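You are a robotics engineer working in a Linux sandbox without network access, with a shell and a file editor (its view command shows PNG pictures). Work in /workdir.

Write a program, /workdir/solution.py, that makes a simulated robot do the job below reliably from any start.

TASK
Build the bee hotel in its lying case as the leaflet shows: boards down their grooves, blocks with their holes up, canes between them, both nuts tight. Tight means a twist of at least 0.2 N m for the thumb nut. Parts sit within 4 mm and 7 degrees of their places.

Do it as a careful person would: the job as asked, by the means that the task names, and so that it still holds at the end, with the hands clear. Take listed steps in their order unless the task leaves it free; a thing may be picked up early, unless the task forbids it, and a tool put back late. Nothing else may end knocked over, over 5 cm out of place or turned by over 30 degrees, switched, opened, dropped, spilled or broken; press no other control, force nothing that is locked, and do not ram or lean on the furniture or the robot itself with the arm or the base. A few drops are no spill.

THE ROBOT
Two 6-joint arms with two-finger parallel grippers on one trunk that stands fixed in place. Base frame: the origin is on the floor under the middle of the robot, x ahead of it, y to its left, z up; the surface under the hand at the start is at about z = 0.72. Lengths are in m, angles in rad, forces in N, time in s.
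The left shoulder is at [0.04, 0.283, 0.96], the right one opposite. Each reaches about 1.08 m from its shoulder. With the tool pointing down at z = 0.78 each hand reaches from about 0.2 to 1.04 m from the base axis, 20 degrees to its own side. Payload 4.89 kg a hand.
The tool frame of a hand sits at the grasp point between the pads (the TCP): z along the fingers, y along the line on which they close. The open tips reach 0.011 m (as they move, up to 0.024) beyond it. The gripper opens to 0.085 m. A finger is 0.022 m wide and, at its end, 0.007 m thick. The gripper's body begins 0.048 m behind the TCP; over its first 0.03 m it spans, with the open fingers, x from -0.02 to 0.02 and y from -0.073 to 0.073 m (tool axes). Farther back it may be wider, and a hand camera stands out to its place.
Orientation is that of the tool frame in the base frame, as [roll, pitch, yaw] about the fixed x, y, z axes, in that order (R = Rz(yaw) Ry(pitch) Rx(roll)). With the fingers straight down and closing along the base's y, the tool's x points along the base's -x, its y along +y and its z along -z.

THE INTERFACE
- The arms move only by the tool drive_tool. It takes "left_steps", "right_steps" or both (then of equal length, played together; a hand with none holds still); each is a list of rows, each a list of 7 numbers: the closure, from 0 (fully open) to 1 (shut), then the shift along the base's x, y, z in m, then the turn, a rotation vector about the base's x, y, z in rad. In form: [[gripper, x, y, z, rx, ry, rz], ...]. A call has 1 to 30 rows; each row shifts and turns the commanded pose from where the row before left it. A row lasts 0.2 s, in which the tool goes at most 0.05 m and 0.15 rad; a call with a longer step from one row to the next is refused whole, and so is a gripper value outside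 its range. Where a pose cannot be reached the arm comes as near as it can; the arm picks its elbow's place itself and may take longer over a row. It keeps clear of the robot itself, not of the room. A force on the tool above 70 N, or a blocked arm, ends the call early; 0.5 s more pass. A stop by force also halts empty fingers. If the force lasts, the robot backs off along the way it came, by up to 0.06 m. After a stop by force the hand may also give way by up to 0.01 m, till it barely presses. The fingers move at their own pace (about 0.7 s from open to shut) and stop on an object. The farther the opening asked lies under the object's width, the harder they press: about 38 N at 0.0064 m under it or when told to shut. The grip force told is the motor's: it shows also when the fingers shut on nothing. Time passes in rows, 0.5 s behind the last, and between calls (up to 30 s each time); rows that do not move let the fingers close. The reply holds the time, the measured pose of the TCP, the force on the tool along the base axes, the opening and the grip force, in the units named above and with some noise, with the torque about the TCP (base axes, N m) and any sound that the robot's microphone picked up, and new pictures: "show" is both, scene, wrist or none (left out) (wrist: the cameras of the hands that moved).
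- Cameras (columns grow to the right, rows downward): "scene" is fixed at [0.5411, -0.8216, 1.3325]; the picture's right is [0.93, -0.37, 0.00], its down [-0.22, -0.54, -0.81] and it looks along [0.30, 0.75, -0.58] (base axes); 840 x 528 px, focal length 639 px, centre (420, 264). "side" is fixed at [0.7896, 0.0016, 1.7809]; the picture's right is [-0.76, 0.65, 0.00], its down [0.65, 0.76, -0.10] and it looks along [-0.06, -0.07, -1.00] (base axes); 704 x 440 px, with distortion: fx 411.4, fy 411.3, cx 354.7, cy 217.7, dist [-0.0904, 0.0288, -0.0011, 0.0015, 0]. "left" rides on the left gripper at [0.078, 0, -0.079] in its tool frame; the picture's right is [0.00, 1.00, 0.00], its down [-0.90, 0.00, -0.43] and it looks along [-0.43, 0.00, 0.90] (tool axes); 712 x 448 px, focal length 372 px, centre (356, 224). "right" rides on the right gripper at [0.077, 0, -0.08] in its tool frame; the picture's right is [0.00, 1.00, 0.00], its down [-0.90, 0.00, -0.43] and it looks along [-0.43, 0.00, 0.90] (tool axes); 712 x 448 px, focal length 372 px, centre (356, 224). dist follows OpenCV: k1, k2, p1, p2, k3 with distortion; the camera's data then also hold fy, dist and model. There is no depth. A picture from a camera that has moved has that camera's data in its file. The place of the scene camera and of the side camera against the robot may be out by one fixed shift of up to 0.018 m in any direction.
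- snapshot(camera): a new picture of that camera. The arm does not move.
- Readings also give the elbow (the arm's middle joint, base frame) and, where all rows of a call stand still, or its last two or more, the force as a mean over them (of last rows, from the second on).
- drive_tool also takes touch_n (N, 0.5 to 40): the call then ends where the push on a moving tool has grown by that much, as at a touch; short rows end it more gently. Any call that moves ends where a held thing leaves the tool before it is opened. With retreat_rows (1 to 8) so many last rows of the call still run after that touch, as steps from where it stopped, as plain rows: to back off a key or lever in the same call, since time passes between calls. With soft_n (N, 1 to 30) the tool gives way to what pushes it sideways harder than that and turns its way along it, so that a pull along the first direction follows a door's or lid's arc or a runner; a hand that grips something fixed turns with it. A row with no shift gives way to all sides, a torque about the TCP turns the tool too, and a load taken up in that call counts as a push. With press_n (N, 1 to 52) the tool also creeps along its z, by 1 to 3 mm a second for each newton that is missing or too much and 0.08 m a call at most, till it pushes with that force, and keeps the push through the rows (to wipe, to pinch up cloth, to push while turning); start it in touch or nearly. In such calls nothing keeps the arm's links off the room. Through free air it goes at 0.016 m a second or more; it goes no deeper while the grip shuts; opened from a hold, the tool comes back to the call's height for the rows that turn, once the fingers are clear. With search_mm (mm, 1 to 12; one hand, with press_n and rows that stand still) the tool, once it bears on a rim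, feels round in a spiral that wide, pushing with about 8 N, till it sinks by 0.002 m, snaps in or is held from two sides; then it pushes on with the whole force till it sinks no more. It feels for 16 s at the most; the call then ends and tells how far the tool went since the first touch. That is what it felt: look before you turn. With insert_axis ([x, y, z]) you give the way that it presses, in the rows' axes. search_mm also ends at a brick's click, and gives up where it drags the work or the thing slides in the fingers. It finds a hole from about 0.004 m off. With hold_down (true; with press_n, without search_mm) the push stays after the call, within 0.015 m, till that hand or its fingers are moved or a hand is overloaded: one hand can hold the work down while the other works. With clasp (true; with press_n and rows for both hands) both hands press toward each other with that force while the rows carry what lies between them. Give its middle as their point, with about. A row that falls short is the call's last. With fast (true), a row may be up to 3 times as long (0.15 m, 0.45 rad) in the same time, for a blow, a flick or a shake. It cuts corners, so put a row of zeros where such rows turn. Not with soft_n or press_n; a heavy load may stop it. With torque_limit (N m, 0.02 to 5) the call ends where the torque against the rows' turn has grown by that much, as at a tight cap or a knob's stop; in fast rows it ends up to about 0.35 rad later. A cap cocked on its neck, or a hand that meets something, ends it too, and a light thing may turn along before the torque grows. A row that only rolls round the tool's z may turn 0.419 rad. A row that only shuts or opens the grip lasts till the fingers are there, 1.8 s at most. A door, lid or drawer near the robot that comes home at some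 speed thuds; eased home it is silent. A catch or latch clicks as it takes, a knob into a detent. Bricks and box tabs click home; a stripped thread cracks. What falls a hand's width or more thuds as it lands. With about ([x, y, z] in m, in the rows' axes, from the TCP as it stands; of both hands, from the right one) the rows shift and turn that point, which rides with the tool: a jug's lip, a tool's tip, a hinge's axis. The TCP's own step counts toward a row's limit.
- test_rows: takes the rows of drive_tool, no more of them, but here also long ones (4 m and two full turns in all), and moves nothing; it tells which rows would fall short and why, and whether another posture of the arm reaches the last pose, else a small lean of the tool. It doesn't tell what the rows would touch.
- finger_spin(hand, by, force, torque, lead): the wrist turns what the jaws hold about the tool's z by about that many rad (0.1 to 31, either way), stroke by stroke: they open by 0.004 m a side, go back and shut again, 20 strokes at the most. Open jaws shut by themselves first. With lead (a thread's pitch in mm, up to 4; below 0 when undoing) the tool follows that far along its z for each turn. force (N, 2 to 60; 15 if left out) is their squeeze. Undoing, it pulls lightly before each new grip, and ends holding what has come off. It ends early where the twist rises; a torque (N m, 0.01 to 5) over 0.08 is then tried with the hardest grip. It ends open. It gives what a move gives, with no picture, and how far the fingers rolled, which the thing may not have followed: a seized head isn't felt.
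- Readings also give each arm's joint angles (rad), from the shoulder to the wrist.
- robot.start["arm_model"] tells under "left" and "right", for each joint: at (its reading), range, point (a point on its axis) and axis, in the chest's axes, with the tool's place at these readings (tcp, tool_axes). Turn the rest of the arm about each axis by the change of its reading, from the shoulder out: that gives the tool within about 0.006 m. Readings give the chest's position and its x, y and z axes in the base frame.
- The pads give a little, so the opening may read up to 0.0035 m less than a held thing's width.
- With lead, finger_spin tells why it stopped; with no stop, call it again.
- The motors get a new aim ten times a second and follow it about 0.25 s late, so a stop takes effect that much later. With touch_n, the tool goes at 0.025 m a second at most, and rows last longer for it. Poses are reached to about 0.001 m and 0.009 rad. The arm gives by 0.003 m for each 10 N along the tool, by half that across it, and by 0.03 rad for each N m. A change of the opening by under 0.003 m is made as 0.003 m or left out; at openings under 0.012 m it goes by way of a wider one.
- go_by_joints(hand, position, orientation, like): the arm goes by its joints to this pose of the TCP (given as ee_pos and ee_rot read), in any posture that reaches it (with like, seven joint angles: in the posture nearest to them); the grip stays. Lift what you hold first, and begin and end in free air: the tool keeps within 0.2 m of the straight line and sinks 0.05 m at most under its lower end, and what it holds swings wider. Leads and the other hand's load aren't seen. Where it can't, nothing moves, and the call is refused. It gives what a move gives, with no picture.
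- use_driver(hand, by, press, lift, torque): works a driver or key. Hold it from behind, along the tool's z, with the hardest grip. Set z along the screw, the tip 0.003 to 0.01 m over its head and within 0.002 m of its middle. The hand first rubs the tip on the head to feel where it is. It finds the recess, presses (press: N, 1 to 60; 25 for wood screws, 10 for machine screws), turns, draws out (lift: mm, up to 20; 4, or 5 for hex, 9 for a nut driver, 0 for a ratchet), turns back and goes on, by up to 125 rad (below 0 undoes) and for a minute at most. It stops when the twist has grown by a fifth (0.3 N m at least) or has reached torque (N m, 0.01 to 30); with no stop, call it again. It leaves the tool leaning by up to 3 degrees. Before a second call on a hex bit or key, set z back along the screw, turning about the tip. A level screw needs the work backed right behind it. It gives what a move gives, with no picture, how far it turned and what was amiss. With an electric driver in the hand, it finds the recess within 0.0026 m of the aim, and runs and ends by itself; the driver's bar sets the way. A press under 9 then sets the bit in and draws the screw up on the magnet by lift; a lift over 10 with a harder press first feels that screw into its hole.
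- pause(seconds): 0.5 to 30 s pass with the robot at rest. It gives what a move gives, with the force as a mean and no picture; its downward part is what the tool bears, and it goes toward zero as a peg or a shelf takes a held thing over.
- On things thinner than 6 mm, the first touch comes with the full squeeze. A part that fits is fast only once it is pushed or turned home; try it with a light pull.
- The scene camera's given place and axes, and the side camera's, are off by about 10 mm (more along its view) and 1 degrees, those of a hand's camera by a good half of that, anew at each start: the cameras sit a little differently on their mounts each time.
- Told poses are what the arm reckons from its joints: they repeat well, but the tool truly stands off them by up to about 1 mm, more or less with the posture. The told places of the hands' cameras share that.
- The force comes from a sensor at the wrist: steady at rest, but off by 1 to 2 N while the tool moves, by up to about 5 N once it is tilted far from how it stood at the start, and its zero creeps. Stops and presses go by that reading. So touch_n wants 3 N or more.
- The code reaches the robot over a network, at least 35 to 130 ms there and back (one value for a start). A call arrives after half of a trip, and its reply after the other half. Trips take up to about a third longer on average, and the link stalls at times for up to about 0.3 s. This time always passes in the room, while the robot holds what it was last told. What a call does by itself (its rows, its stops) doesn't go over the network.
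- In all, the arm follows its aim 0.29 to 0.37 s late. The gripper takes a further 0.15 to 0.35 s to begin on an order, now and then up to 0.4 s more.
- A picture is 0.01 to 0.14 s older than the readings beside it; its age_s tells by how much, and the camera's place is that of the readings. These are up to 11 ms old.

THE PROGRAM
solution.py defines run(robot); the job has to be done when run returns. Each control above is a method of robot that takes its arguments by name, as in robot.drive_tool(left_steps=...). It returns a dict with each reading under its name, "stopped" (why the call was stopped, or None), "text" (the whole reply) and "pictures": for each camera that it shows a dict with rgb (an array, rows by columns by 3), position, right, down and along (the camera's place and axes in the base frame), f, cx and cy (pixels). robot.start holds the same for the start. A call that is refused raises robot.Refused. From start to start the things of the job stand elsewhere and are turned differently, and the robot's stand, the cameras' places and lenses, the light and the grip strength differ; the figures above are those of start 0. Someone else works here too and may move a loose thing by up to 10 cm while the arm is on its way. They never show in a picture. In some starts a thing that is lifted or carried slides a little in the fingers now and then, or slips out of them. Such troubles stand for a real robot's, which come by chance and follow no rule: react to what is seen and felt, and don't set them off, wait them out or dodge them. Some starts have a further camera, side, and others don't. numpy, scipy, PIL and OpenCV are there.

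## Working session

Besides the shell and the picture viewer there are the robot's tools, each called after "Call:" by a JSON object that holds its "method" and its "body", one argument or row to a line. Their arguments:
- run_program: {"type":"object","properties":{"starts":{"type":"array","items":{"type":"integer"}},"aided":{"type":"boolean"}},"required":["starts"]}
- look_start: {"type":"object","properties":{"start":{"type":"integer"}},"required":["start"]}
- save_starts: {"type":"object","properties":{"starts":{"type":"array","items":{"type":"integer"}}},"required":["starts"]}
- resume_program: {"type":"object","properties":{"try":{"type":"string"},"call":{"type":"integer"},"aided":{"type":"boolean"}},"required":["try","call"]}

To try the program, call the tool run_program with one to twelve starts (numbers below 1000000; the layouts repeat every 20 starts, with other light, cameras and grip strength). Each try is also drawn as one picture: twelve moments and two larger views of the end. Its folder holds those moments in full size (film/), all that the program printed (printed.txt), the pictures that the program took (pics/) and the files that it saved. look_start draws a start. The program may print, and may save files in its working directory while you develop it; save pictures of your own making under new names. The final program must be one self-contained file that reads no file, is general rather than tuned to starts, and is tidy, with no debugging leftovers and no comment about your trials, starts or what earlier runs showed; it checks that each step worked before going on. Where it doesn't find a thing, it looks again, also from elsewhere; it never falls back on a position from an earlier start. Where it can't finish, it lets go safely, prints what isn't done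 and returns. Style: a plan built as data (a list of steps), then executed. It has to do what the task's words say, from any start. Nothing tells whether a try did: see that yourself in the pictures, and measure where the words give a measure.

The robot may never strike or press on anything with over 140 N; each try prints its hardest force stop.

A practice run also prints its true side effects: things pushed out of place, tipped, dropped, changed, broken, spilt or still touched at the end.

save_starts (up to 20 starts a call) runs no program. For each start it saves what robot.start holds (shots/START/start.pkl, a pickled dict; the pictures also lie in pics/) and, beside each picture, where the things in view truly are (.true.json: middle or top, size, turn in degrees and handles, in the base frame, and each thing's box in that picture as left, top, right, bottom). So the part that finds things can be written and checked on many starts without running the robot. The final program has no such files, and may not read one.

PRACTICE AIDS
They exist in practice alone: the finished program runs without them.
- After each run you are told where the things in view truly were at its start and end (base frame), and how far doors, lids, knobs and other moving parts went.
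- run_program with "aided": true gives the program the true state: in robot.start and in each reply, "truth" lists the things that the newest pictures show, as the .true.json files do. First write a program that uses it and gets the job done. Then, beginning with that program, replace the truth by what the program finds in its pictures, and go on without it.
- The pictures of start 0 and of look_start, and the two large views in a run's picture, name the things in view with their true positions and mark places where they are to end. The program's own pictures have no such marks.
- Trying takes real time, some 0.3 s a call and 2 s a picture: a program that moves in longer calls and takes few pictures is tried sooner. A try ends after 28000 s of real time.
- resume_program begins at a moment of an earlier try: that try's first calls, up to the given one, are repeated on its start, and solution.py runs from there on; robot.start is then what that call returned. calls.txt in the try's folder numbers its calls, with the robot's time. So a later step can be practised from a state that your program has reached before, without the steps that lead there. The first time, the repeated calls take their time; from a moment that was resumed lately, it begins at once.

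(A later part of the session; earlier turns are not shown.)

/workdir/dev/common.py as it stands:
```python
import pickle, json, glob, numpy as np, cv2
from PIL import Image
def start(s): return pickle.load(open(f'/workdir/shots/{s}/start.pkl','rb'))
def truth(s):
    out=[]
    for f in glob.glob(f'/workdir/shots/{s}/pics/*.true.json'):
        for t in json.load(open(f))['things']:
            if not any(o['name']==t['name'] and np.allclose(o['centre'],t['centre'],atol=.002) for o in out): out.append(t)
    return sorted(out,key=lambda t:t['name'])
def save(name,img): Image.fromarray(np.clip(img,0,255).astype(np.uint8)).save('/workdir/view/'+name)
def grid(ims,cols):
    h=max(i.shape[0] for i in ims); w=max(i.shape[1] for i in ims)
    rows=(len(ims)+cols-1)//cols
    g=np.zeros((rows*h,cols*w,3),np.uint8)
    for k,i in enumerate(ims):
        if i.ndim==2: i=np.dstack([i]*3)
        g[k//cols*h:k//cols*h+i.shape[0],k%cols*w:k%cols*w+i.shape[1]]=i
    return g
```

View /workdir/view/a.png

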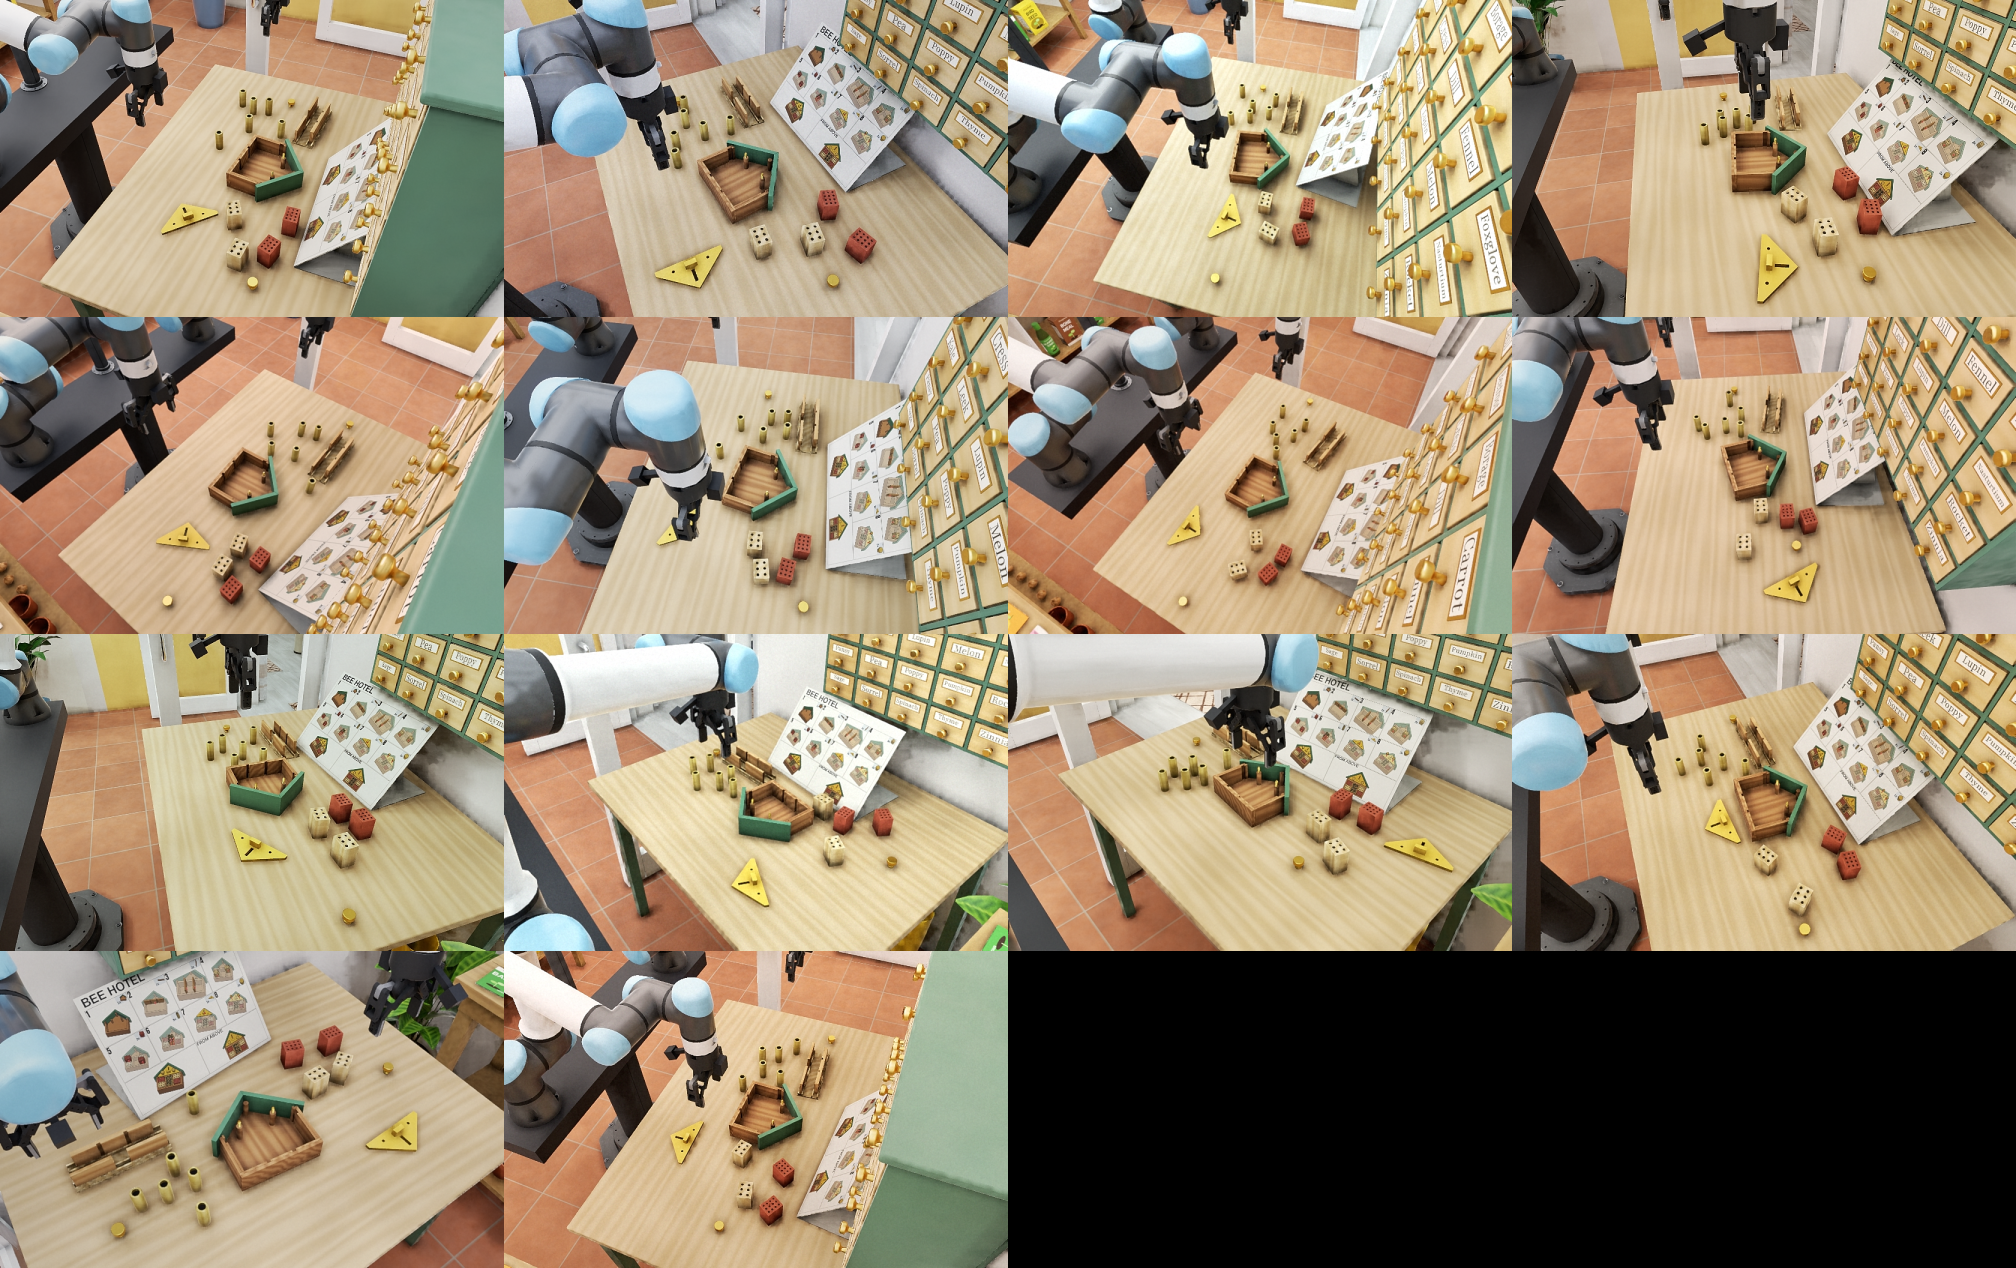

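View /workdir/view/b.png

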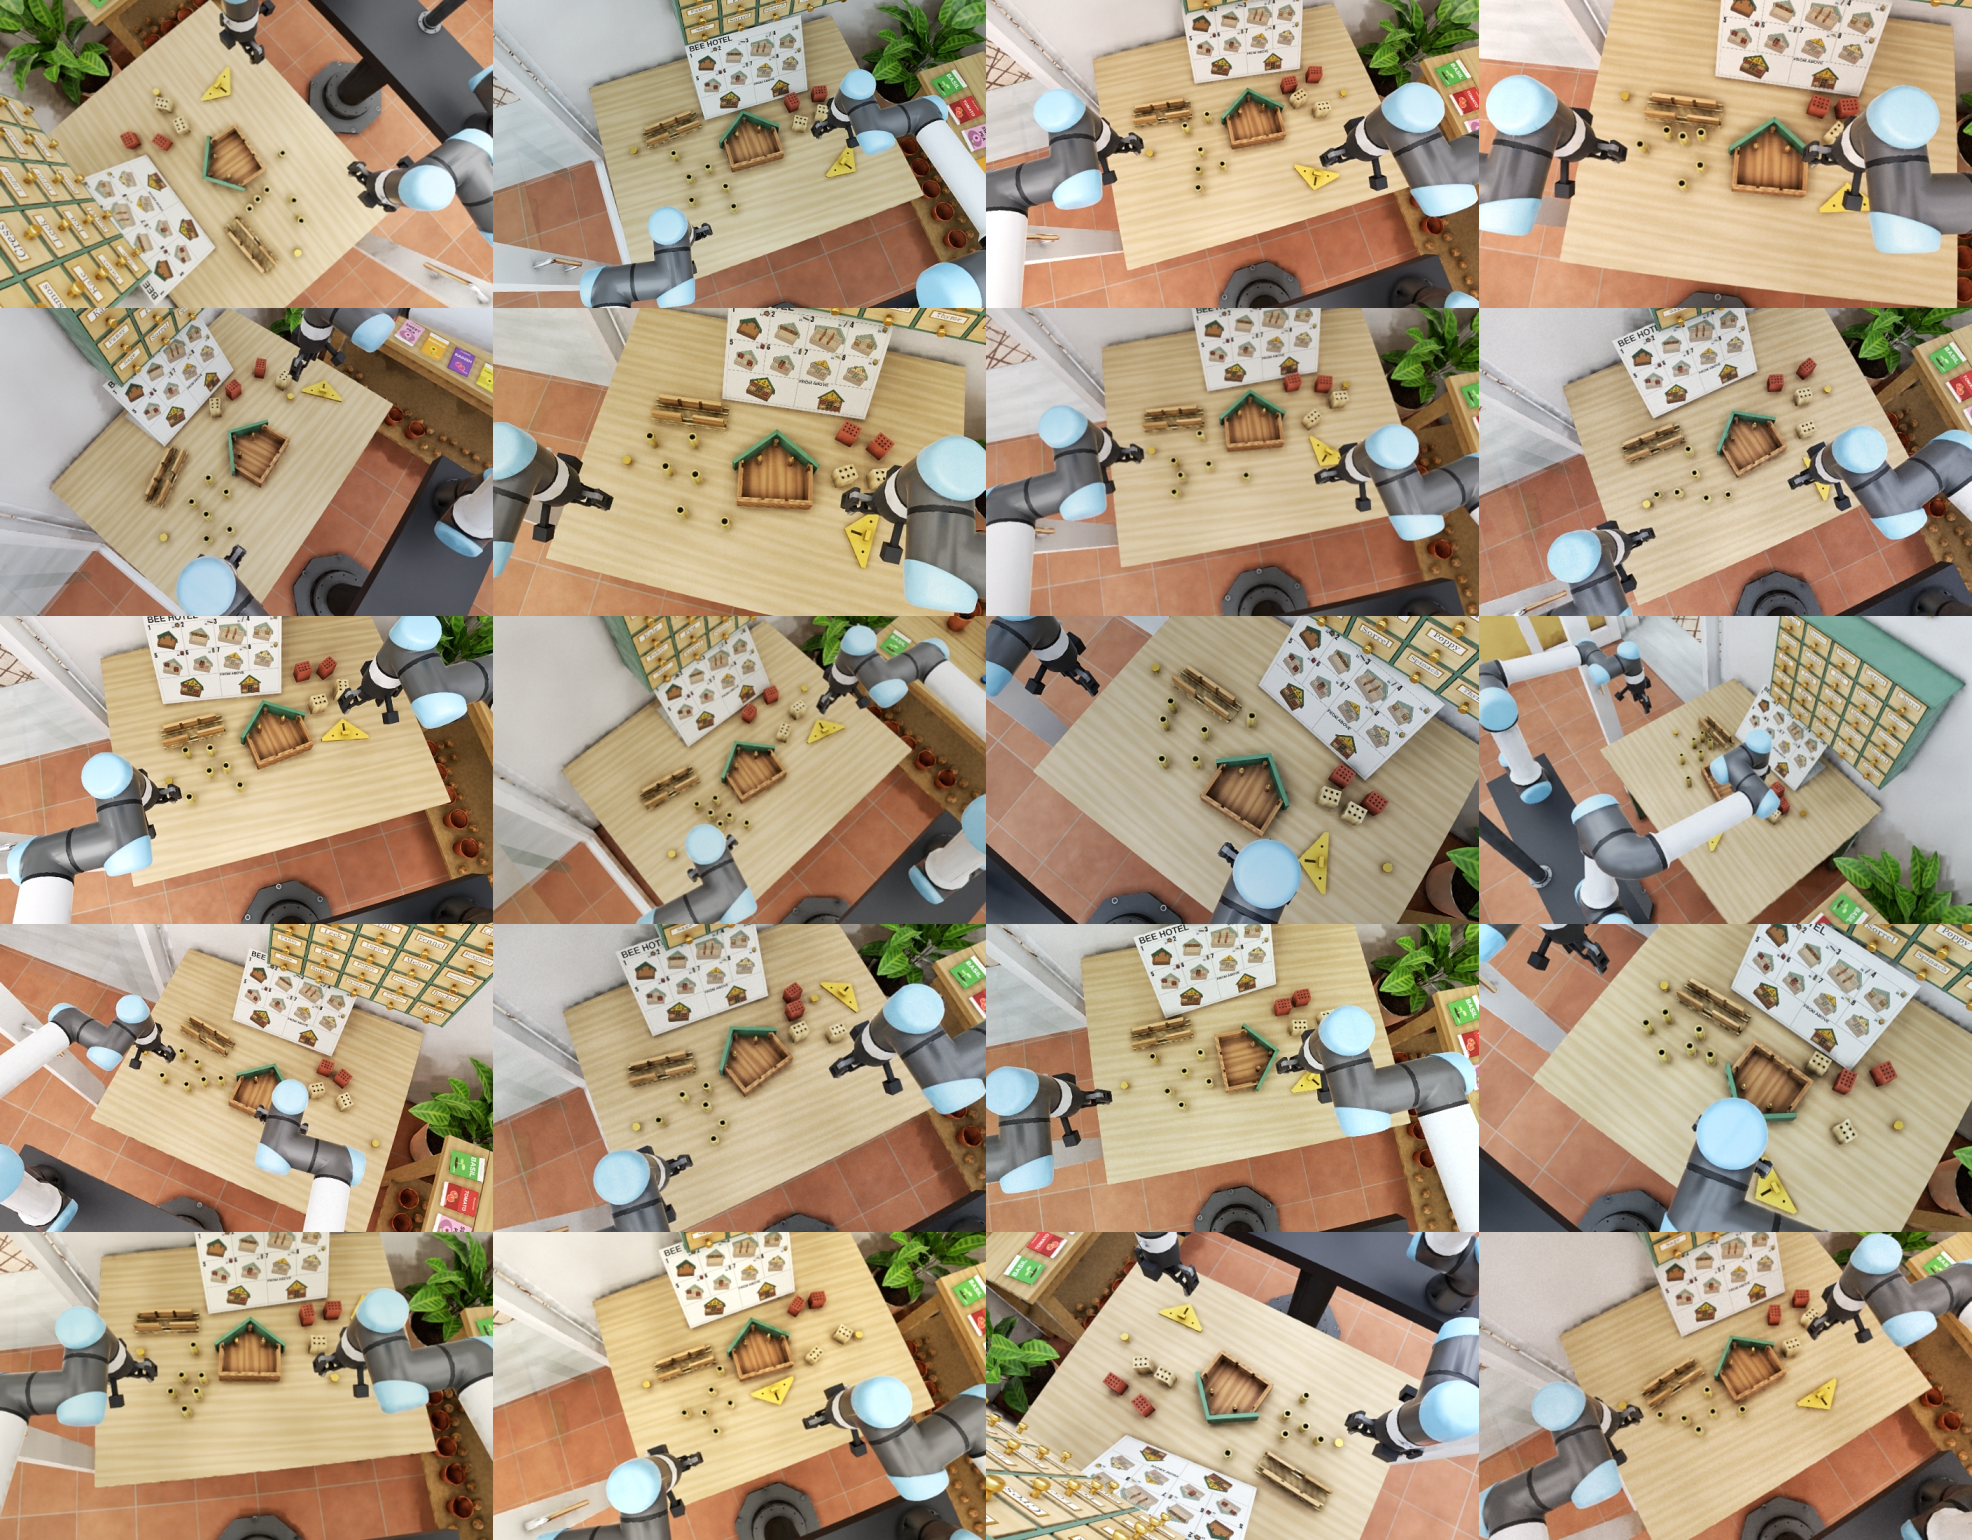

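```bash
cd /workdir; cat > dev/lib0.py <<'E'
import numpy as np, pickle, json
from scipy.spatial.transform import Rotation as Rot
def down(yaw, pitch=0.0):
    """fingers down; yaw 0: camera toward the robot, jaws closing along y"""
    return Rot.from_euler('z', yaw).as_matrix() @ Rot.from_euler('y', pitch).as_matrix() @ np.diag([-1., 1, -1])
class Arm:
    def __init__(s, robot, hand):
        s.r=robot; s.h=hand; s.g=0.0; s.take(robot.start); s.log=[]
    def take(s, rep):
        s.rep=rep; s.p=np.array(rep[s.h+'_ee_pos']); s.R=Rot.from_euler('xyz', rep[s.h+'_ee_rot']).as_matrix()
    def move(s, p, R=None, g=None, step=0.045, rstep=0.14, **kw):
        if g is not None: s.g=g
        R=s.R if R is None else R
        d=np.array(p)-s.p; w=Rot.from_matrix(R@s.R.T).as_rotvec()
        n=int(max(1,np.ceil(np.linalg.norm(d)/step),np.ceil(np.linalg.norm(w)/rstep)))
        rows=[[s.g,*(d/n),*(w/n)] for _ in range(n)]
        while rows:
            rep=s.r.drive_tool(**{s.h+'_steps':[[float(x) for x in r] for r in rows[:30]]},**kw); rows=rows[30:]
        s.take(rep)
        if rep['stopped']: print('stopped',rep['stopped'])
        return rep
    def shot(s,tag=''):
        rep=s.r.snapshot(camera=s.h)
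        s.log.append(dict(tag=tag,rep=rep,move=s.rep))
        return rep
E
cat dev/lib0.py > solution.py; cat >> solution.py <<'E'
def run(robot):
    R=Arm(robot,'right'); L=Arm(robot,'left')
    print(robot.start.keys()); print(robot.start.get('truth'))
    c=np.array([0.808,-0.098,0])
    for (dx,dy,z,yaw) in [(-.02,0,.95,0),(.03,0,.87,0),(.0,0,.84,0),(0,0,.87,1.57),(0,0,.87,-1.57),(0,0,.87,-2.6),(0,0,.95,-1.0)]:
        r=R.move(c+[dx,dy,z],down(yaw)); print(r['text']); r=R.shot('case')
    print(r['text']); print(r.keys()); print(r.get('truth'))
    R.move([.88,-.13,1.0],down(0,-0.3)); R.shot('leaf')
    R.move([.93,-.13,1.0],down(0,-0.45)); R.shot('leaf')
    R.move([.86,-.35,.88],down(0)); R.shot('blocks')
    R.move([.66,-.32,.82],down(0)); R.shot('gable')
    L.move([.90,.175,.86],down(0)); L.shot('rack')
    L.move([.93,.175,.86],down(1.57)); L.shot('rack')
    L.move([.83,.3,.81],down(0)); L.shot('nut')
    L.move([.75,.12,.86],down(0)); L.shot('cane')
    pickle.dump(R.log+L.log,open('log.pkl','wb'))
E
```

```text
(no output)
```

Call:
{"method": "run_program", "body": {
  "starts": [0],
  "aided": true
}}

```text
start 0: the program ran to its end; ended at 39 s after 30 calls; force stops 0; side effects: none; picture: runs/002_start0/film.png
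truly, at the start (base frame, m): hotel case middle [0.808, -0.098, 0.754], turned -97.0 degrees; grooved shelf middle [0.958, 0.175, 0.75], turned -90.0 degrees; divider middle [0.91, 0.234, 0.75], turned -90.0 degrees; divider middle [0.91, 0.114, 0.75], turned -90.0 degrees; timber block middle [0.846, -0.306, 0.752], turned -108.0 degrees; timber block middle [0.846, -0.407, 0.752], turned -52.0 degrees; clay block middle [0.936, -0.307, 0.752], turned -76.0 degrees; clay block middle [1.021, -0.389, 0.752], turned -101.0 degrees; bamboo cane middle [0.643, 0.004, 0.753], turned -87.0 degrees; bamboo cane middle [0.766, 0.063, 0.753], turned -82.0 degrees; bamboo cane middle [0.852, 0.072, 0.753], turned 174.0 degrees; bamboo cane middle [0.81, 0.066, 0.753], turned -89.0 degrees; bamboo cane middle [0.72, 0.149, 0.753], turned -77.0 degrees; bamboo cane middle [0.747, 0.216, 0.753], turned -101.0 degrees; yellow gable middle [0.644, -0.324, 0.733], turned 11.0 degrees; thumb nut middle [0.829, 0.3, 0.732], turned -75.0 degrees
truly, at the end (base frame, m): hotel case middle [0.808, -0.098, 0.754], turned -97.0 degrees; grooved shelf middle [0.958, 0.175, 0.75], turned -90.0 degrees; divider middle [0.91, 0.234, 0.75], turned -90.0 degrees; divider middle [0.91, 0.114, 0.75], turned -90.0 degrees; timber block middle [0.846, -0.306, 0.752], turned -108.0 degrees; timber block middle [0.846, -0.407, 0.752], turned -52.0 degrees; clay block middle [0.936, -0.307, 0.752], turned -76.0 degrees; clay block middle [1.021, -0.389, 0.752], turned -101.0 degrees; bamboo cane middle [0.643, 0.004, 0.753], turned -87.0 degrees; bamboo cane middle [0.766, 0.063, 0.753], turned -82.0 degrees; bamboo cane middle [0.852, 0.072, 0.753], turned 174.0 degrees; bamboo cane middle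 [0.81, 0.066, 0.753], turned -89.0 degrees; bamboo cane middle [0.72, 0.149, 0.753], turned -77.0 degrees; bamboo cane middle [0.747, 0.216, 0.753], turned -101.0 degrees; yellow gable middle [0.644, -0.324, 0.733], turned 11.0 degrees; thumb nut middle [0.829, 0.3, 0.732], turned -75.0 degrees
ts allow a turn about the tool's z of: [1.745, -4.189]
chest position: [-0.0, -0.0001, 0.96]
chest axes: [[1.0, 0.0, 0.0], [0.0, 1.0, 0.0], [0.0, 0.0, 1.0]]
taken
dict_keys(['stopped', 'text', 'taken', 'truth', 'pictures'])
[{'name': 'hotel case', 'centre': [0.808, -0.098, 0.754], 'size': [0.231, 0.202, 0.068], 'yaw': -97.0, 'tilt': 0, 'foot_top_z': [0.72, 0.788]}, {'name': 'grooved shelf', 'centre': [0.958, 0.175, 0.75], 'size': [0.178, 0.012, 0.05], 'yaw': -90.0, 'tilt': 0, 'foot_top_z': [0.725, 0.775]}, {'name': 'divider', 'centre': [0.91, 0.234, 0.75], 'size': [0.088, 0.008, 0.05], 'yaw': -90.0, 'tilt': 0, 'foot_top_z': [0.725, 0.775]}, {'name': 'divider', 'centre': [0.91, 0.114, 0.75], 'size': [0.088, 0.008, 0.05], 'yaw': -90.0, 'tilt': 0, 'foot_top_z': [0.725, 0.775]}, {'name': 'timber block', 'centre': [0.846, -0.306, 0.752], 'size': [0.05, 0.038, 0.064], 'yaw': -108.0, 'tilt': 0, 'foot_top_z': [0.72, 0.784]}, {'name': 'timber block', 'centre': [0.846, -0.407, 0.752], 'size': [0.05, 0.038, 0.064], 'yaw': -52.0, 'tilt': 0, 'foot_top_z': [0.72, 0.784]}, {'name': 'clay block', 'centre': [0.936, -0.307, 0.752], 'size': [0.05, 0.038, 0.064], 'yaw': -76.0, 'tilt': 0, 'foot_top_z': [0.72, 0.784]}, {'name': 'clay block', 'centre': [1.021, -0.389, 0.752], 'size': [0.05, 0.038, 0.064], 'yaw': -101.0, 'tilt': 0, 'foot_top_z': [0.72, 0.784]}, {'name': 'bamboo cane', 'centre': [0.643, 0.004, 0.753], 'size': [0.025, 0.025, 0.066], 'yaw': -87.0, 'tilt': 0, 'foot_top_z': [0.72, 0.786]}, {'name':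 'bamboo cane', 'centre': [0.766, 0.063, 0.753], 'size': [0.025, 0.025, 0.066], 'yaw': -82.0, 'tilt': 0, 'foot_top_z': [0.72, 0.786]}, {'name': 'bamboo cane', 'centre': [0.852, 0.072, 0.753], 'size': [0.025, 0.025, 0.066], 'yaw': 174.0, 'tilt': 0, 'foot_top_z': [0.72, 0.786]}, {'name': 'bamboo cane', 'centre': [0.81, 0.066, 0.753], 'size': [0.025, 0.025, 0.066], 'yaw': -89.0, 'tilt': 0, 'foot_top_z': [0.72, 0.786]}, {'name': 'bamboo cane', 'centre': [0.72, 0.149, 0.753], 'size': [0.025, 0.025, 0.066], 'yaw': -77.0, 'tilt': 0, 'foot_top_z': [0.72, 0.786]}, {'name': 'bamboo cane', 'centre': [0.747, 0.216, 0.753], 'size': [0.025, 0.025, 0.066], 'yaw': -101.0, 'tilt': 0, 'foot_top_z': [0.72, 0.786]}, {'name': 'yellow gable', 'centre': [0.644, -0.324, 0.733], 'size': [0.162, 0.078, 0.026], 'yaw': 11.0, 'tilt': 0, 'foot_top_z': [0.72, 0.746]}, {'name': 'thumb nut', 'centre': [0.829, 0.3, 0.732], 'size': [0.026, 0.026, 0.024], 'yaw': -75.0, 'tilt': 0, 'foot_top_z': [0.72, 0.744]}]
```

```bash
cd /workdir; ls runs/002_start0 runs/002_start0/pics; cat runs/002_start0/calls.txt | cut -c1-150 | head -8; sed -n 3,28p runs/002_start0/printed.txt | cut -c1-200; cd dev; python3 -c "
from common import *
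L=pickle.load(open('/workdir/runs/002_start0/log.pkl','rb'))
ims=[list(l['rep']['pictures'].values())[0]['rgb'] for l in L]
print(L[0]['move'].keys()); print(L[0]['rep']['text'])
save('a.png',grid(ims[:6],2)); save('b.png',grid(ims[7:15],2))
"
```

```text
runs/002_start0:
calls.txt
film
film.png
log.pkl
pics
printed.txt
solution.py

runs/002_start0/pics:
000_left.json
000_left.png
000_right.json
000_right.png
000_scene.json
000_scene.png
000_side.json
000_side.png
002_right.json
002_right.png
004_right.json
004_right.png
007_right.json
007_right.png
009_right.json
009_right.png
012_right.json
012_right.png
014_right.json
014_right.png
017_right.json
017_right.png
019_right.json
019_right.png
021_right.json
021_right.png
024_right.json
024_right.png
026_right.json
026_right.png
028_left.json
028_left.png
031_left.json
031_left.png
033_left.json
033_left.png
035_left.json
035_left.png
1 3.0 s drive_tool
2 3.1 s snapshot
3 4.5 s drive_tool
4 4.6 s snapshot
5 6.4 s drive_tool
6 6.5 s snapshot
7 9.6 s drive_tool
8 9.7 s snapshot
t: 3.0
left_ee_pos: [0.5735, 0.2101, 1.0116]
left_ee_rot: [-3.141, -0.002, -3.141]
left_force: [0.3, 0.9, -0.5]
left_wrist_torque: [-0.12, 0.04, -0.01]
left_finger_gap: 0.0853
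left_grip_force: 0.1
left_joint angles: [0.145, 0.159, 0.0, 1.738, 1.897, 1.571, 0.145]
left_elbow: [0.1262, 0.4028, 1.3799]
right_ee_pos: [0.7878, -0.0983, 0.9513]
right_ee_rot: [3.141, 0.0, -3.141]
right_force: [-0.5, -0.5, -0.5]
right_wrist_torque: [0.1, -0.06, 0.01]
right_finger_gap: 0.0853
right_grip_force: 0.1
right_joint angles: [0.246, 0.778, 0.0, 0.97, 1.749, 1.571, 0.248]
right_elbow: [0.3479, -0.3399, 1.2629]
right joints allow a turn about the tool's z of: [2.793, -3.316]
chest position: [-0.0, -0.0001, 0.96]
chest axes: [[1.0, 0.0, 0.0], [0.0, 1.0, 0.0], [0.0, 0.0, 1.0]]
t: 4.5
left_ee_pos: [0.5736, 0.2102, 1.0116]
left_ee_rot: [-3.141, -0.002, -3.141]
left_force: [0.3, 0.7, -0.3]
left_wrist_torque: [-0.1, 0.05, -0.01]
left_finger_gap: 0.0853
dict_keys(['stopped', 'text', 't', 'left_ee_pos', 'left_ee_rot', 'left_force', 'left_wrist_torque', 'left_finger_gap', 'left_grip_force', 'left_joint angles', 'left_elbow', 'right_ee_pos', 'right_ee_rot', 'right_force', 'right_wrist_torque', 'right_finger_gap', 'right_grip_force', 'right_joint angles', 'right_elbow', "right joints allow a turn about the tool's z of", 'chest position', 'chest axes', 'truth', 'pictures'])
taken
```

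View /workdir/view/a.png

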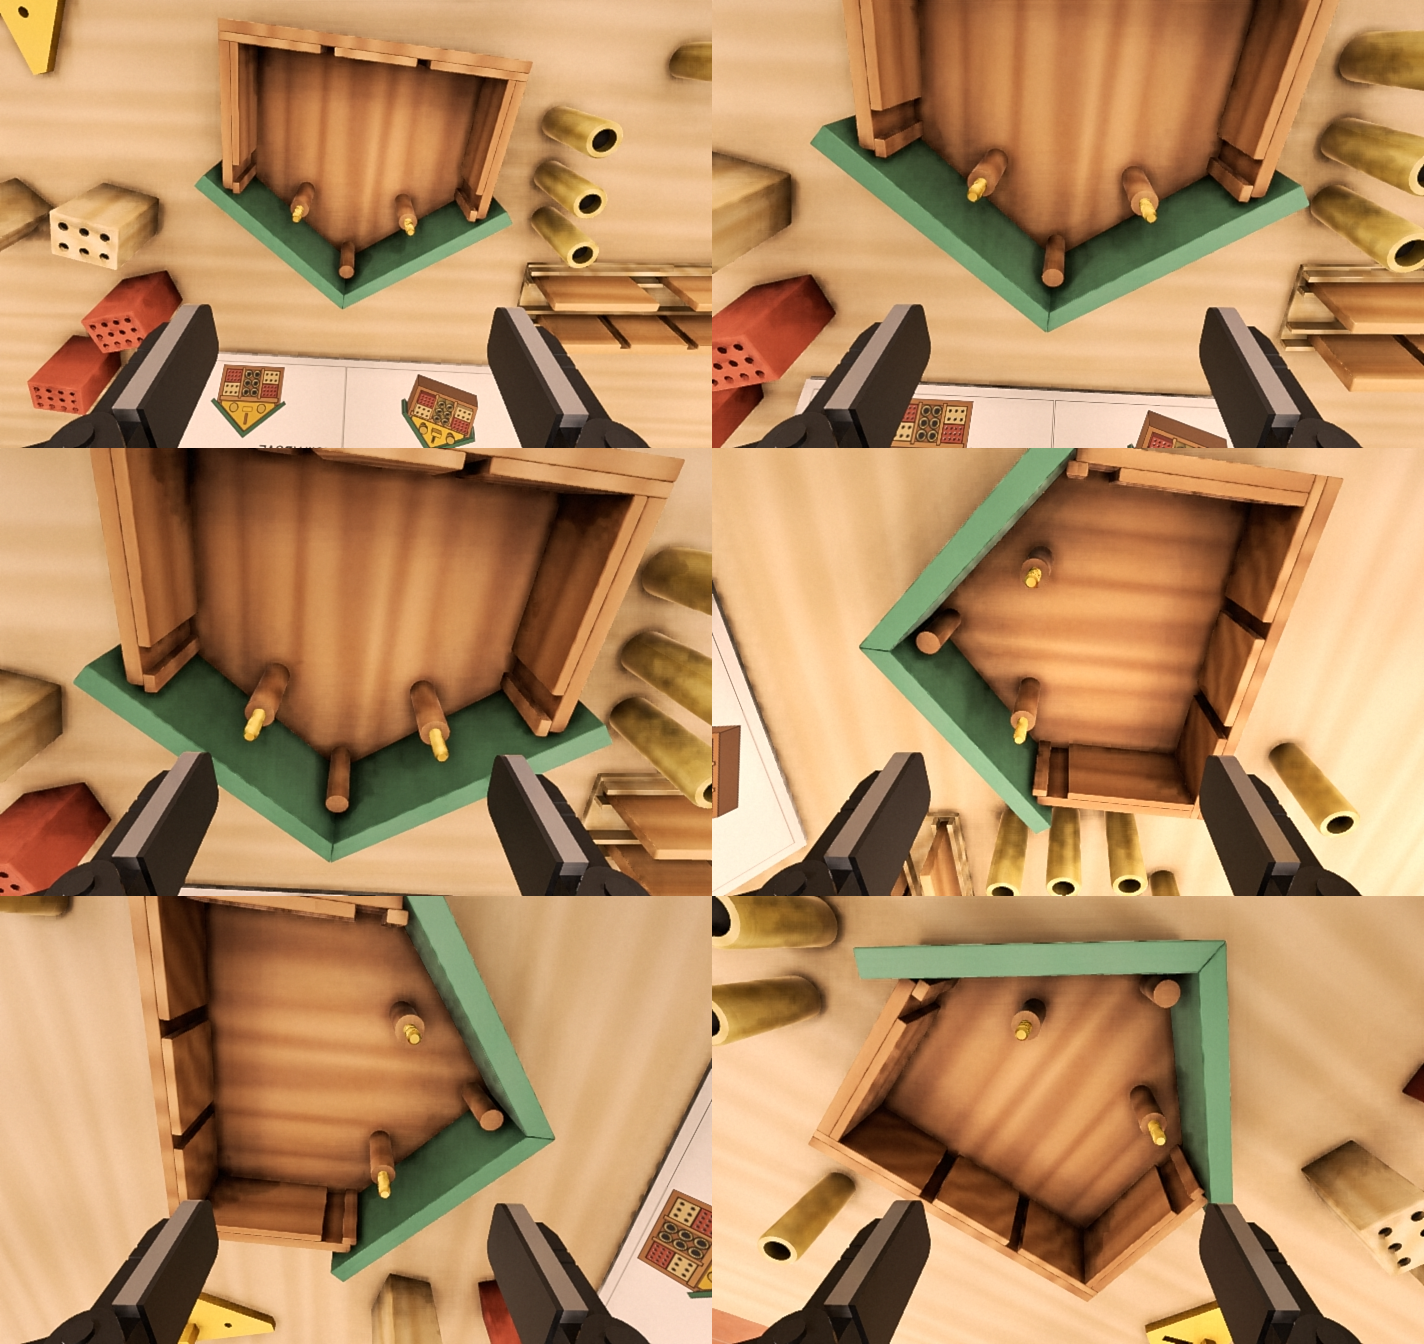

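View /workdir/view/b.png

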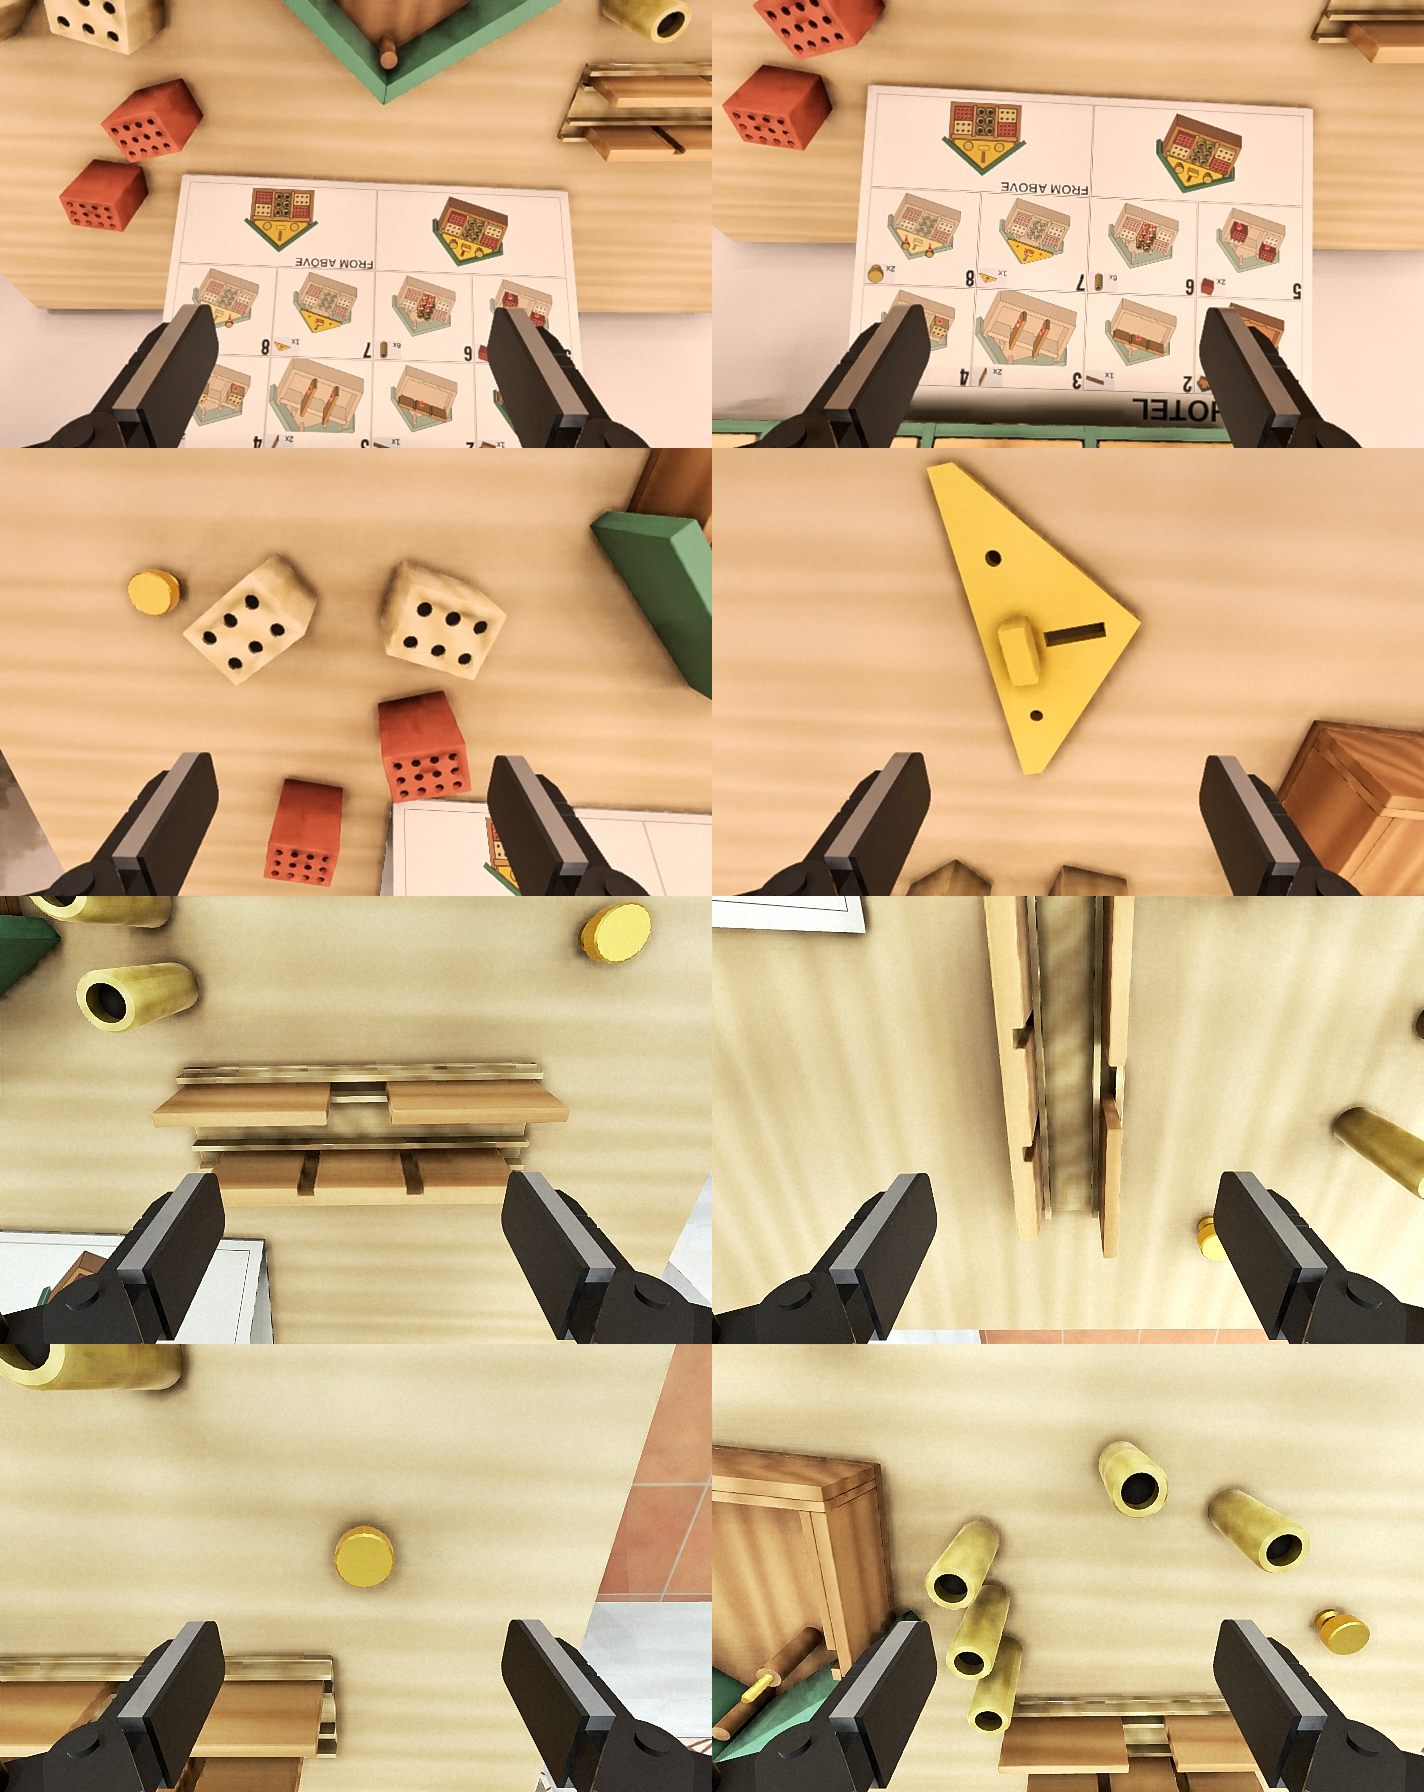

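```bash
cd /workdir/dev; python3 -c "
from common import *
L=pickle.load(open('/workdir/runs/002_start0/log.pkl','rb'))
ims=[list(l['rep']['pictures'].values())[0]['rgb'] for l in L]
a=ims[8][80:400,130:610][::-1,::-1]
save('a.png',cv2.resize(a,None,fx=3,fy=3,interpolation=cv2.INTER_CUBIC))
# rectify the leaflet from each layout by feature matching
ref=cv2.resize(a,None,fx=2,fy=2,interpolation=cv2.INTER_CUBIC)
sift=cv2.SIFT_create(contrastThreshold=.01); k0,d0=sift.detectAndCompute(cv2.cvtColor(ref,7),None)
out=[]
for s in range(20):
    best=None
    for c,p in start(s)['pictures'].items():
        im=cv2.resize(p['rgb'],None,fx=3,fy=3,interpolation=cv2.INTER_CUBIC)
        k,d=sift.detectAndCompute(cv2.cvtColor(im,7),None)
        m=[x for x,y in cv2.BFMatcher().knnMatch(d0,d,k=2) if x.distance<.8*y.distance]
        if len(m)<8: continue
        H,inl=cv2.findHomography(np.float32([k[x.trainIdx].pt for x in m]),np.float32([k0[x.queryIdx].pt for x in m]),cv2.RANSAC,5)
        if H is not None and (best is None or inl.sum()>best[0]): best=(inl.sum(),cv2.warpPerspective(im,H,(960,640))[420:620,570:770])
    out.append(best[1] if best else np.zeros((200,200,3),np.uint8))
save('b.png',grid(out,7))
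"
```

```text
(no output)
```

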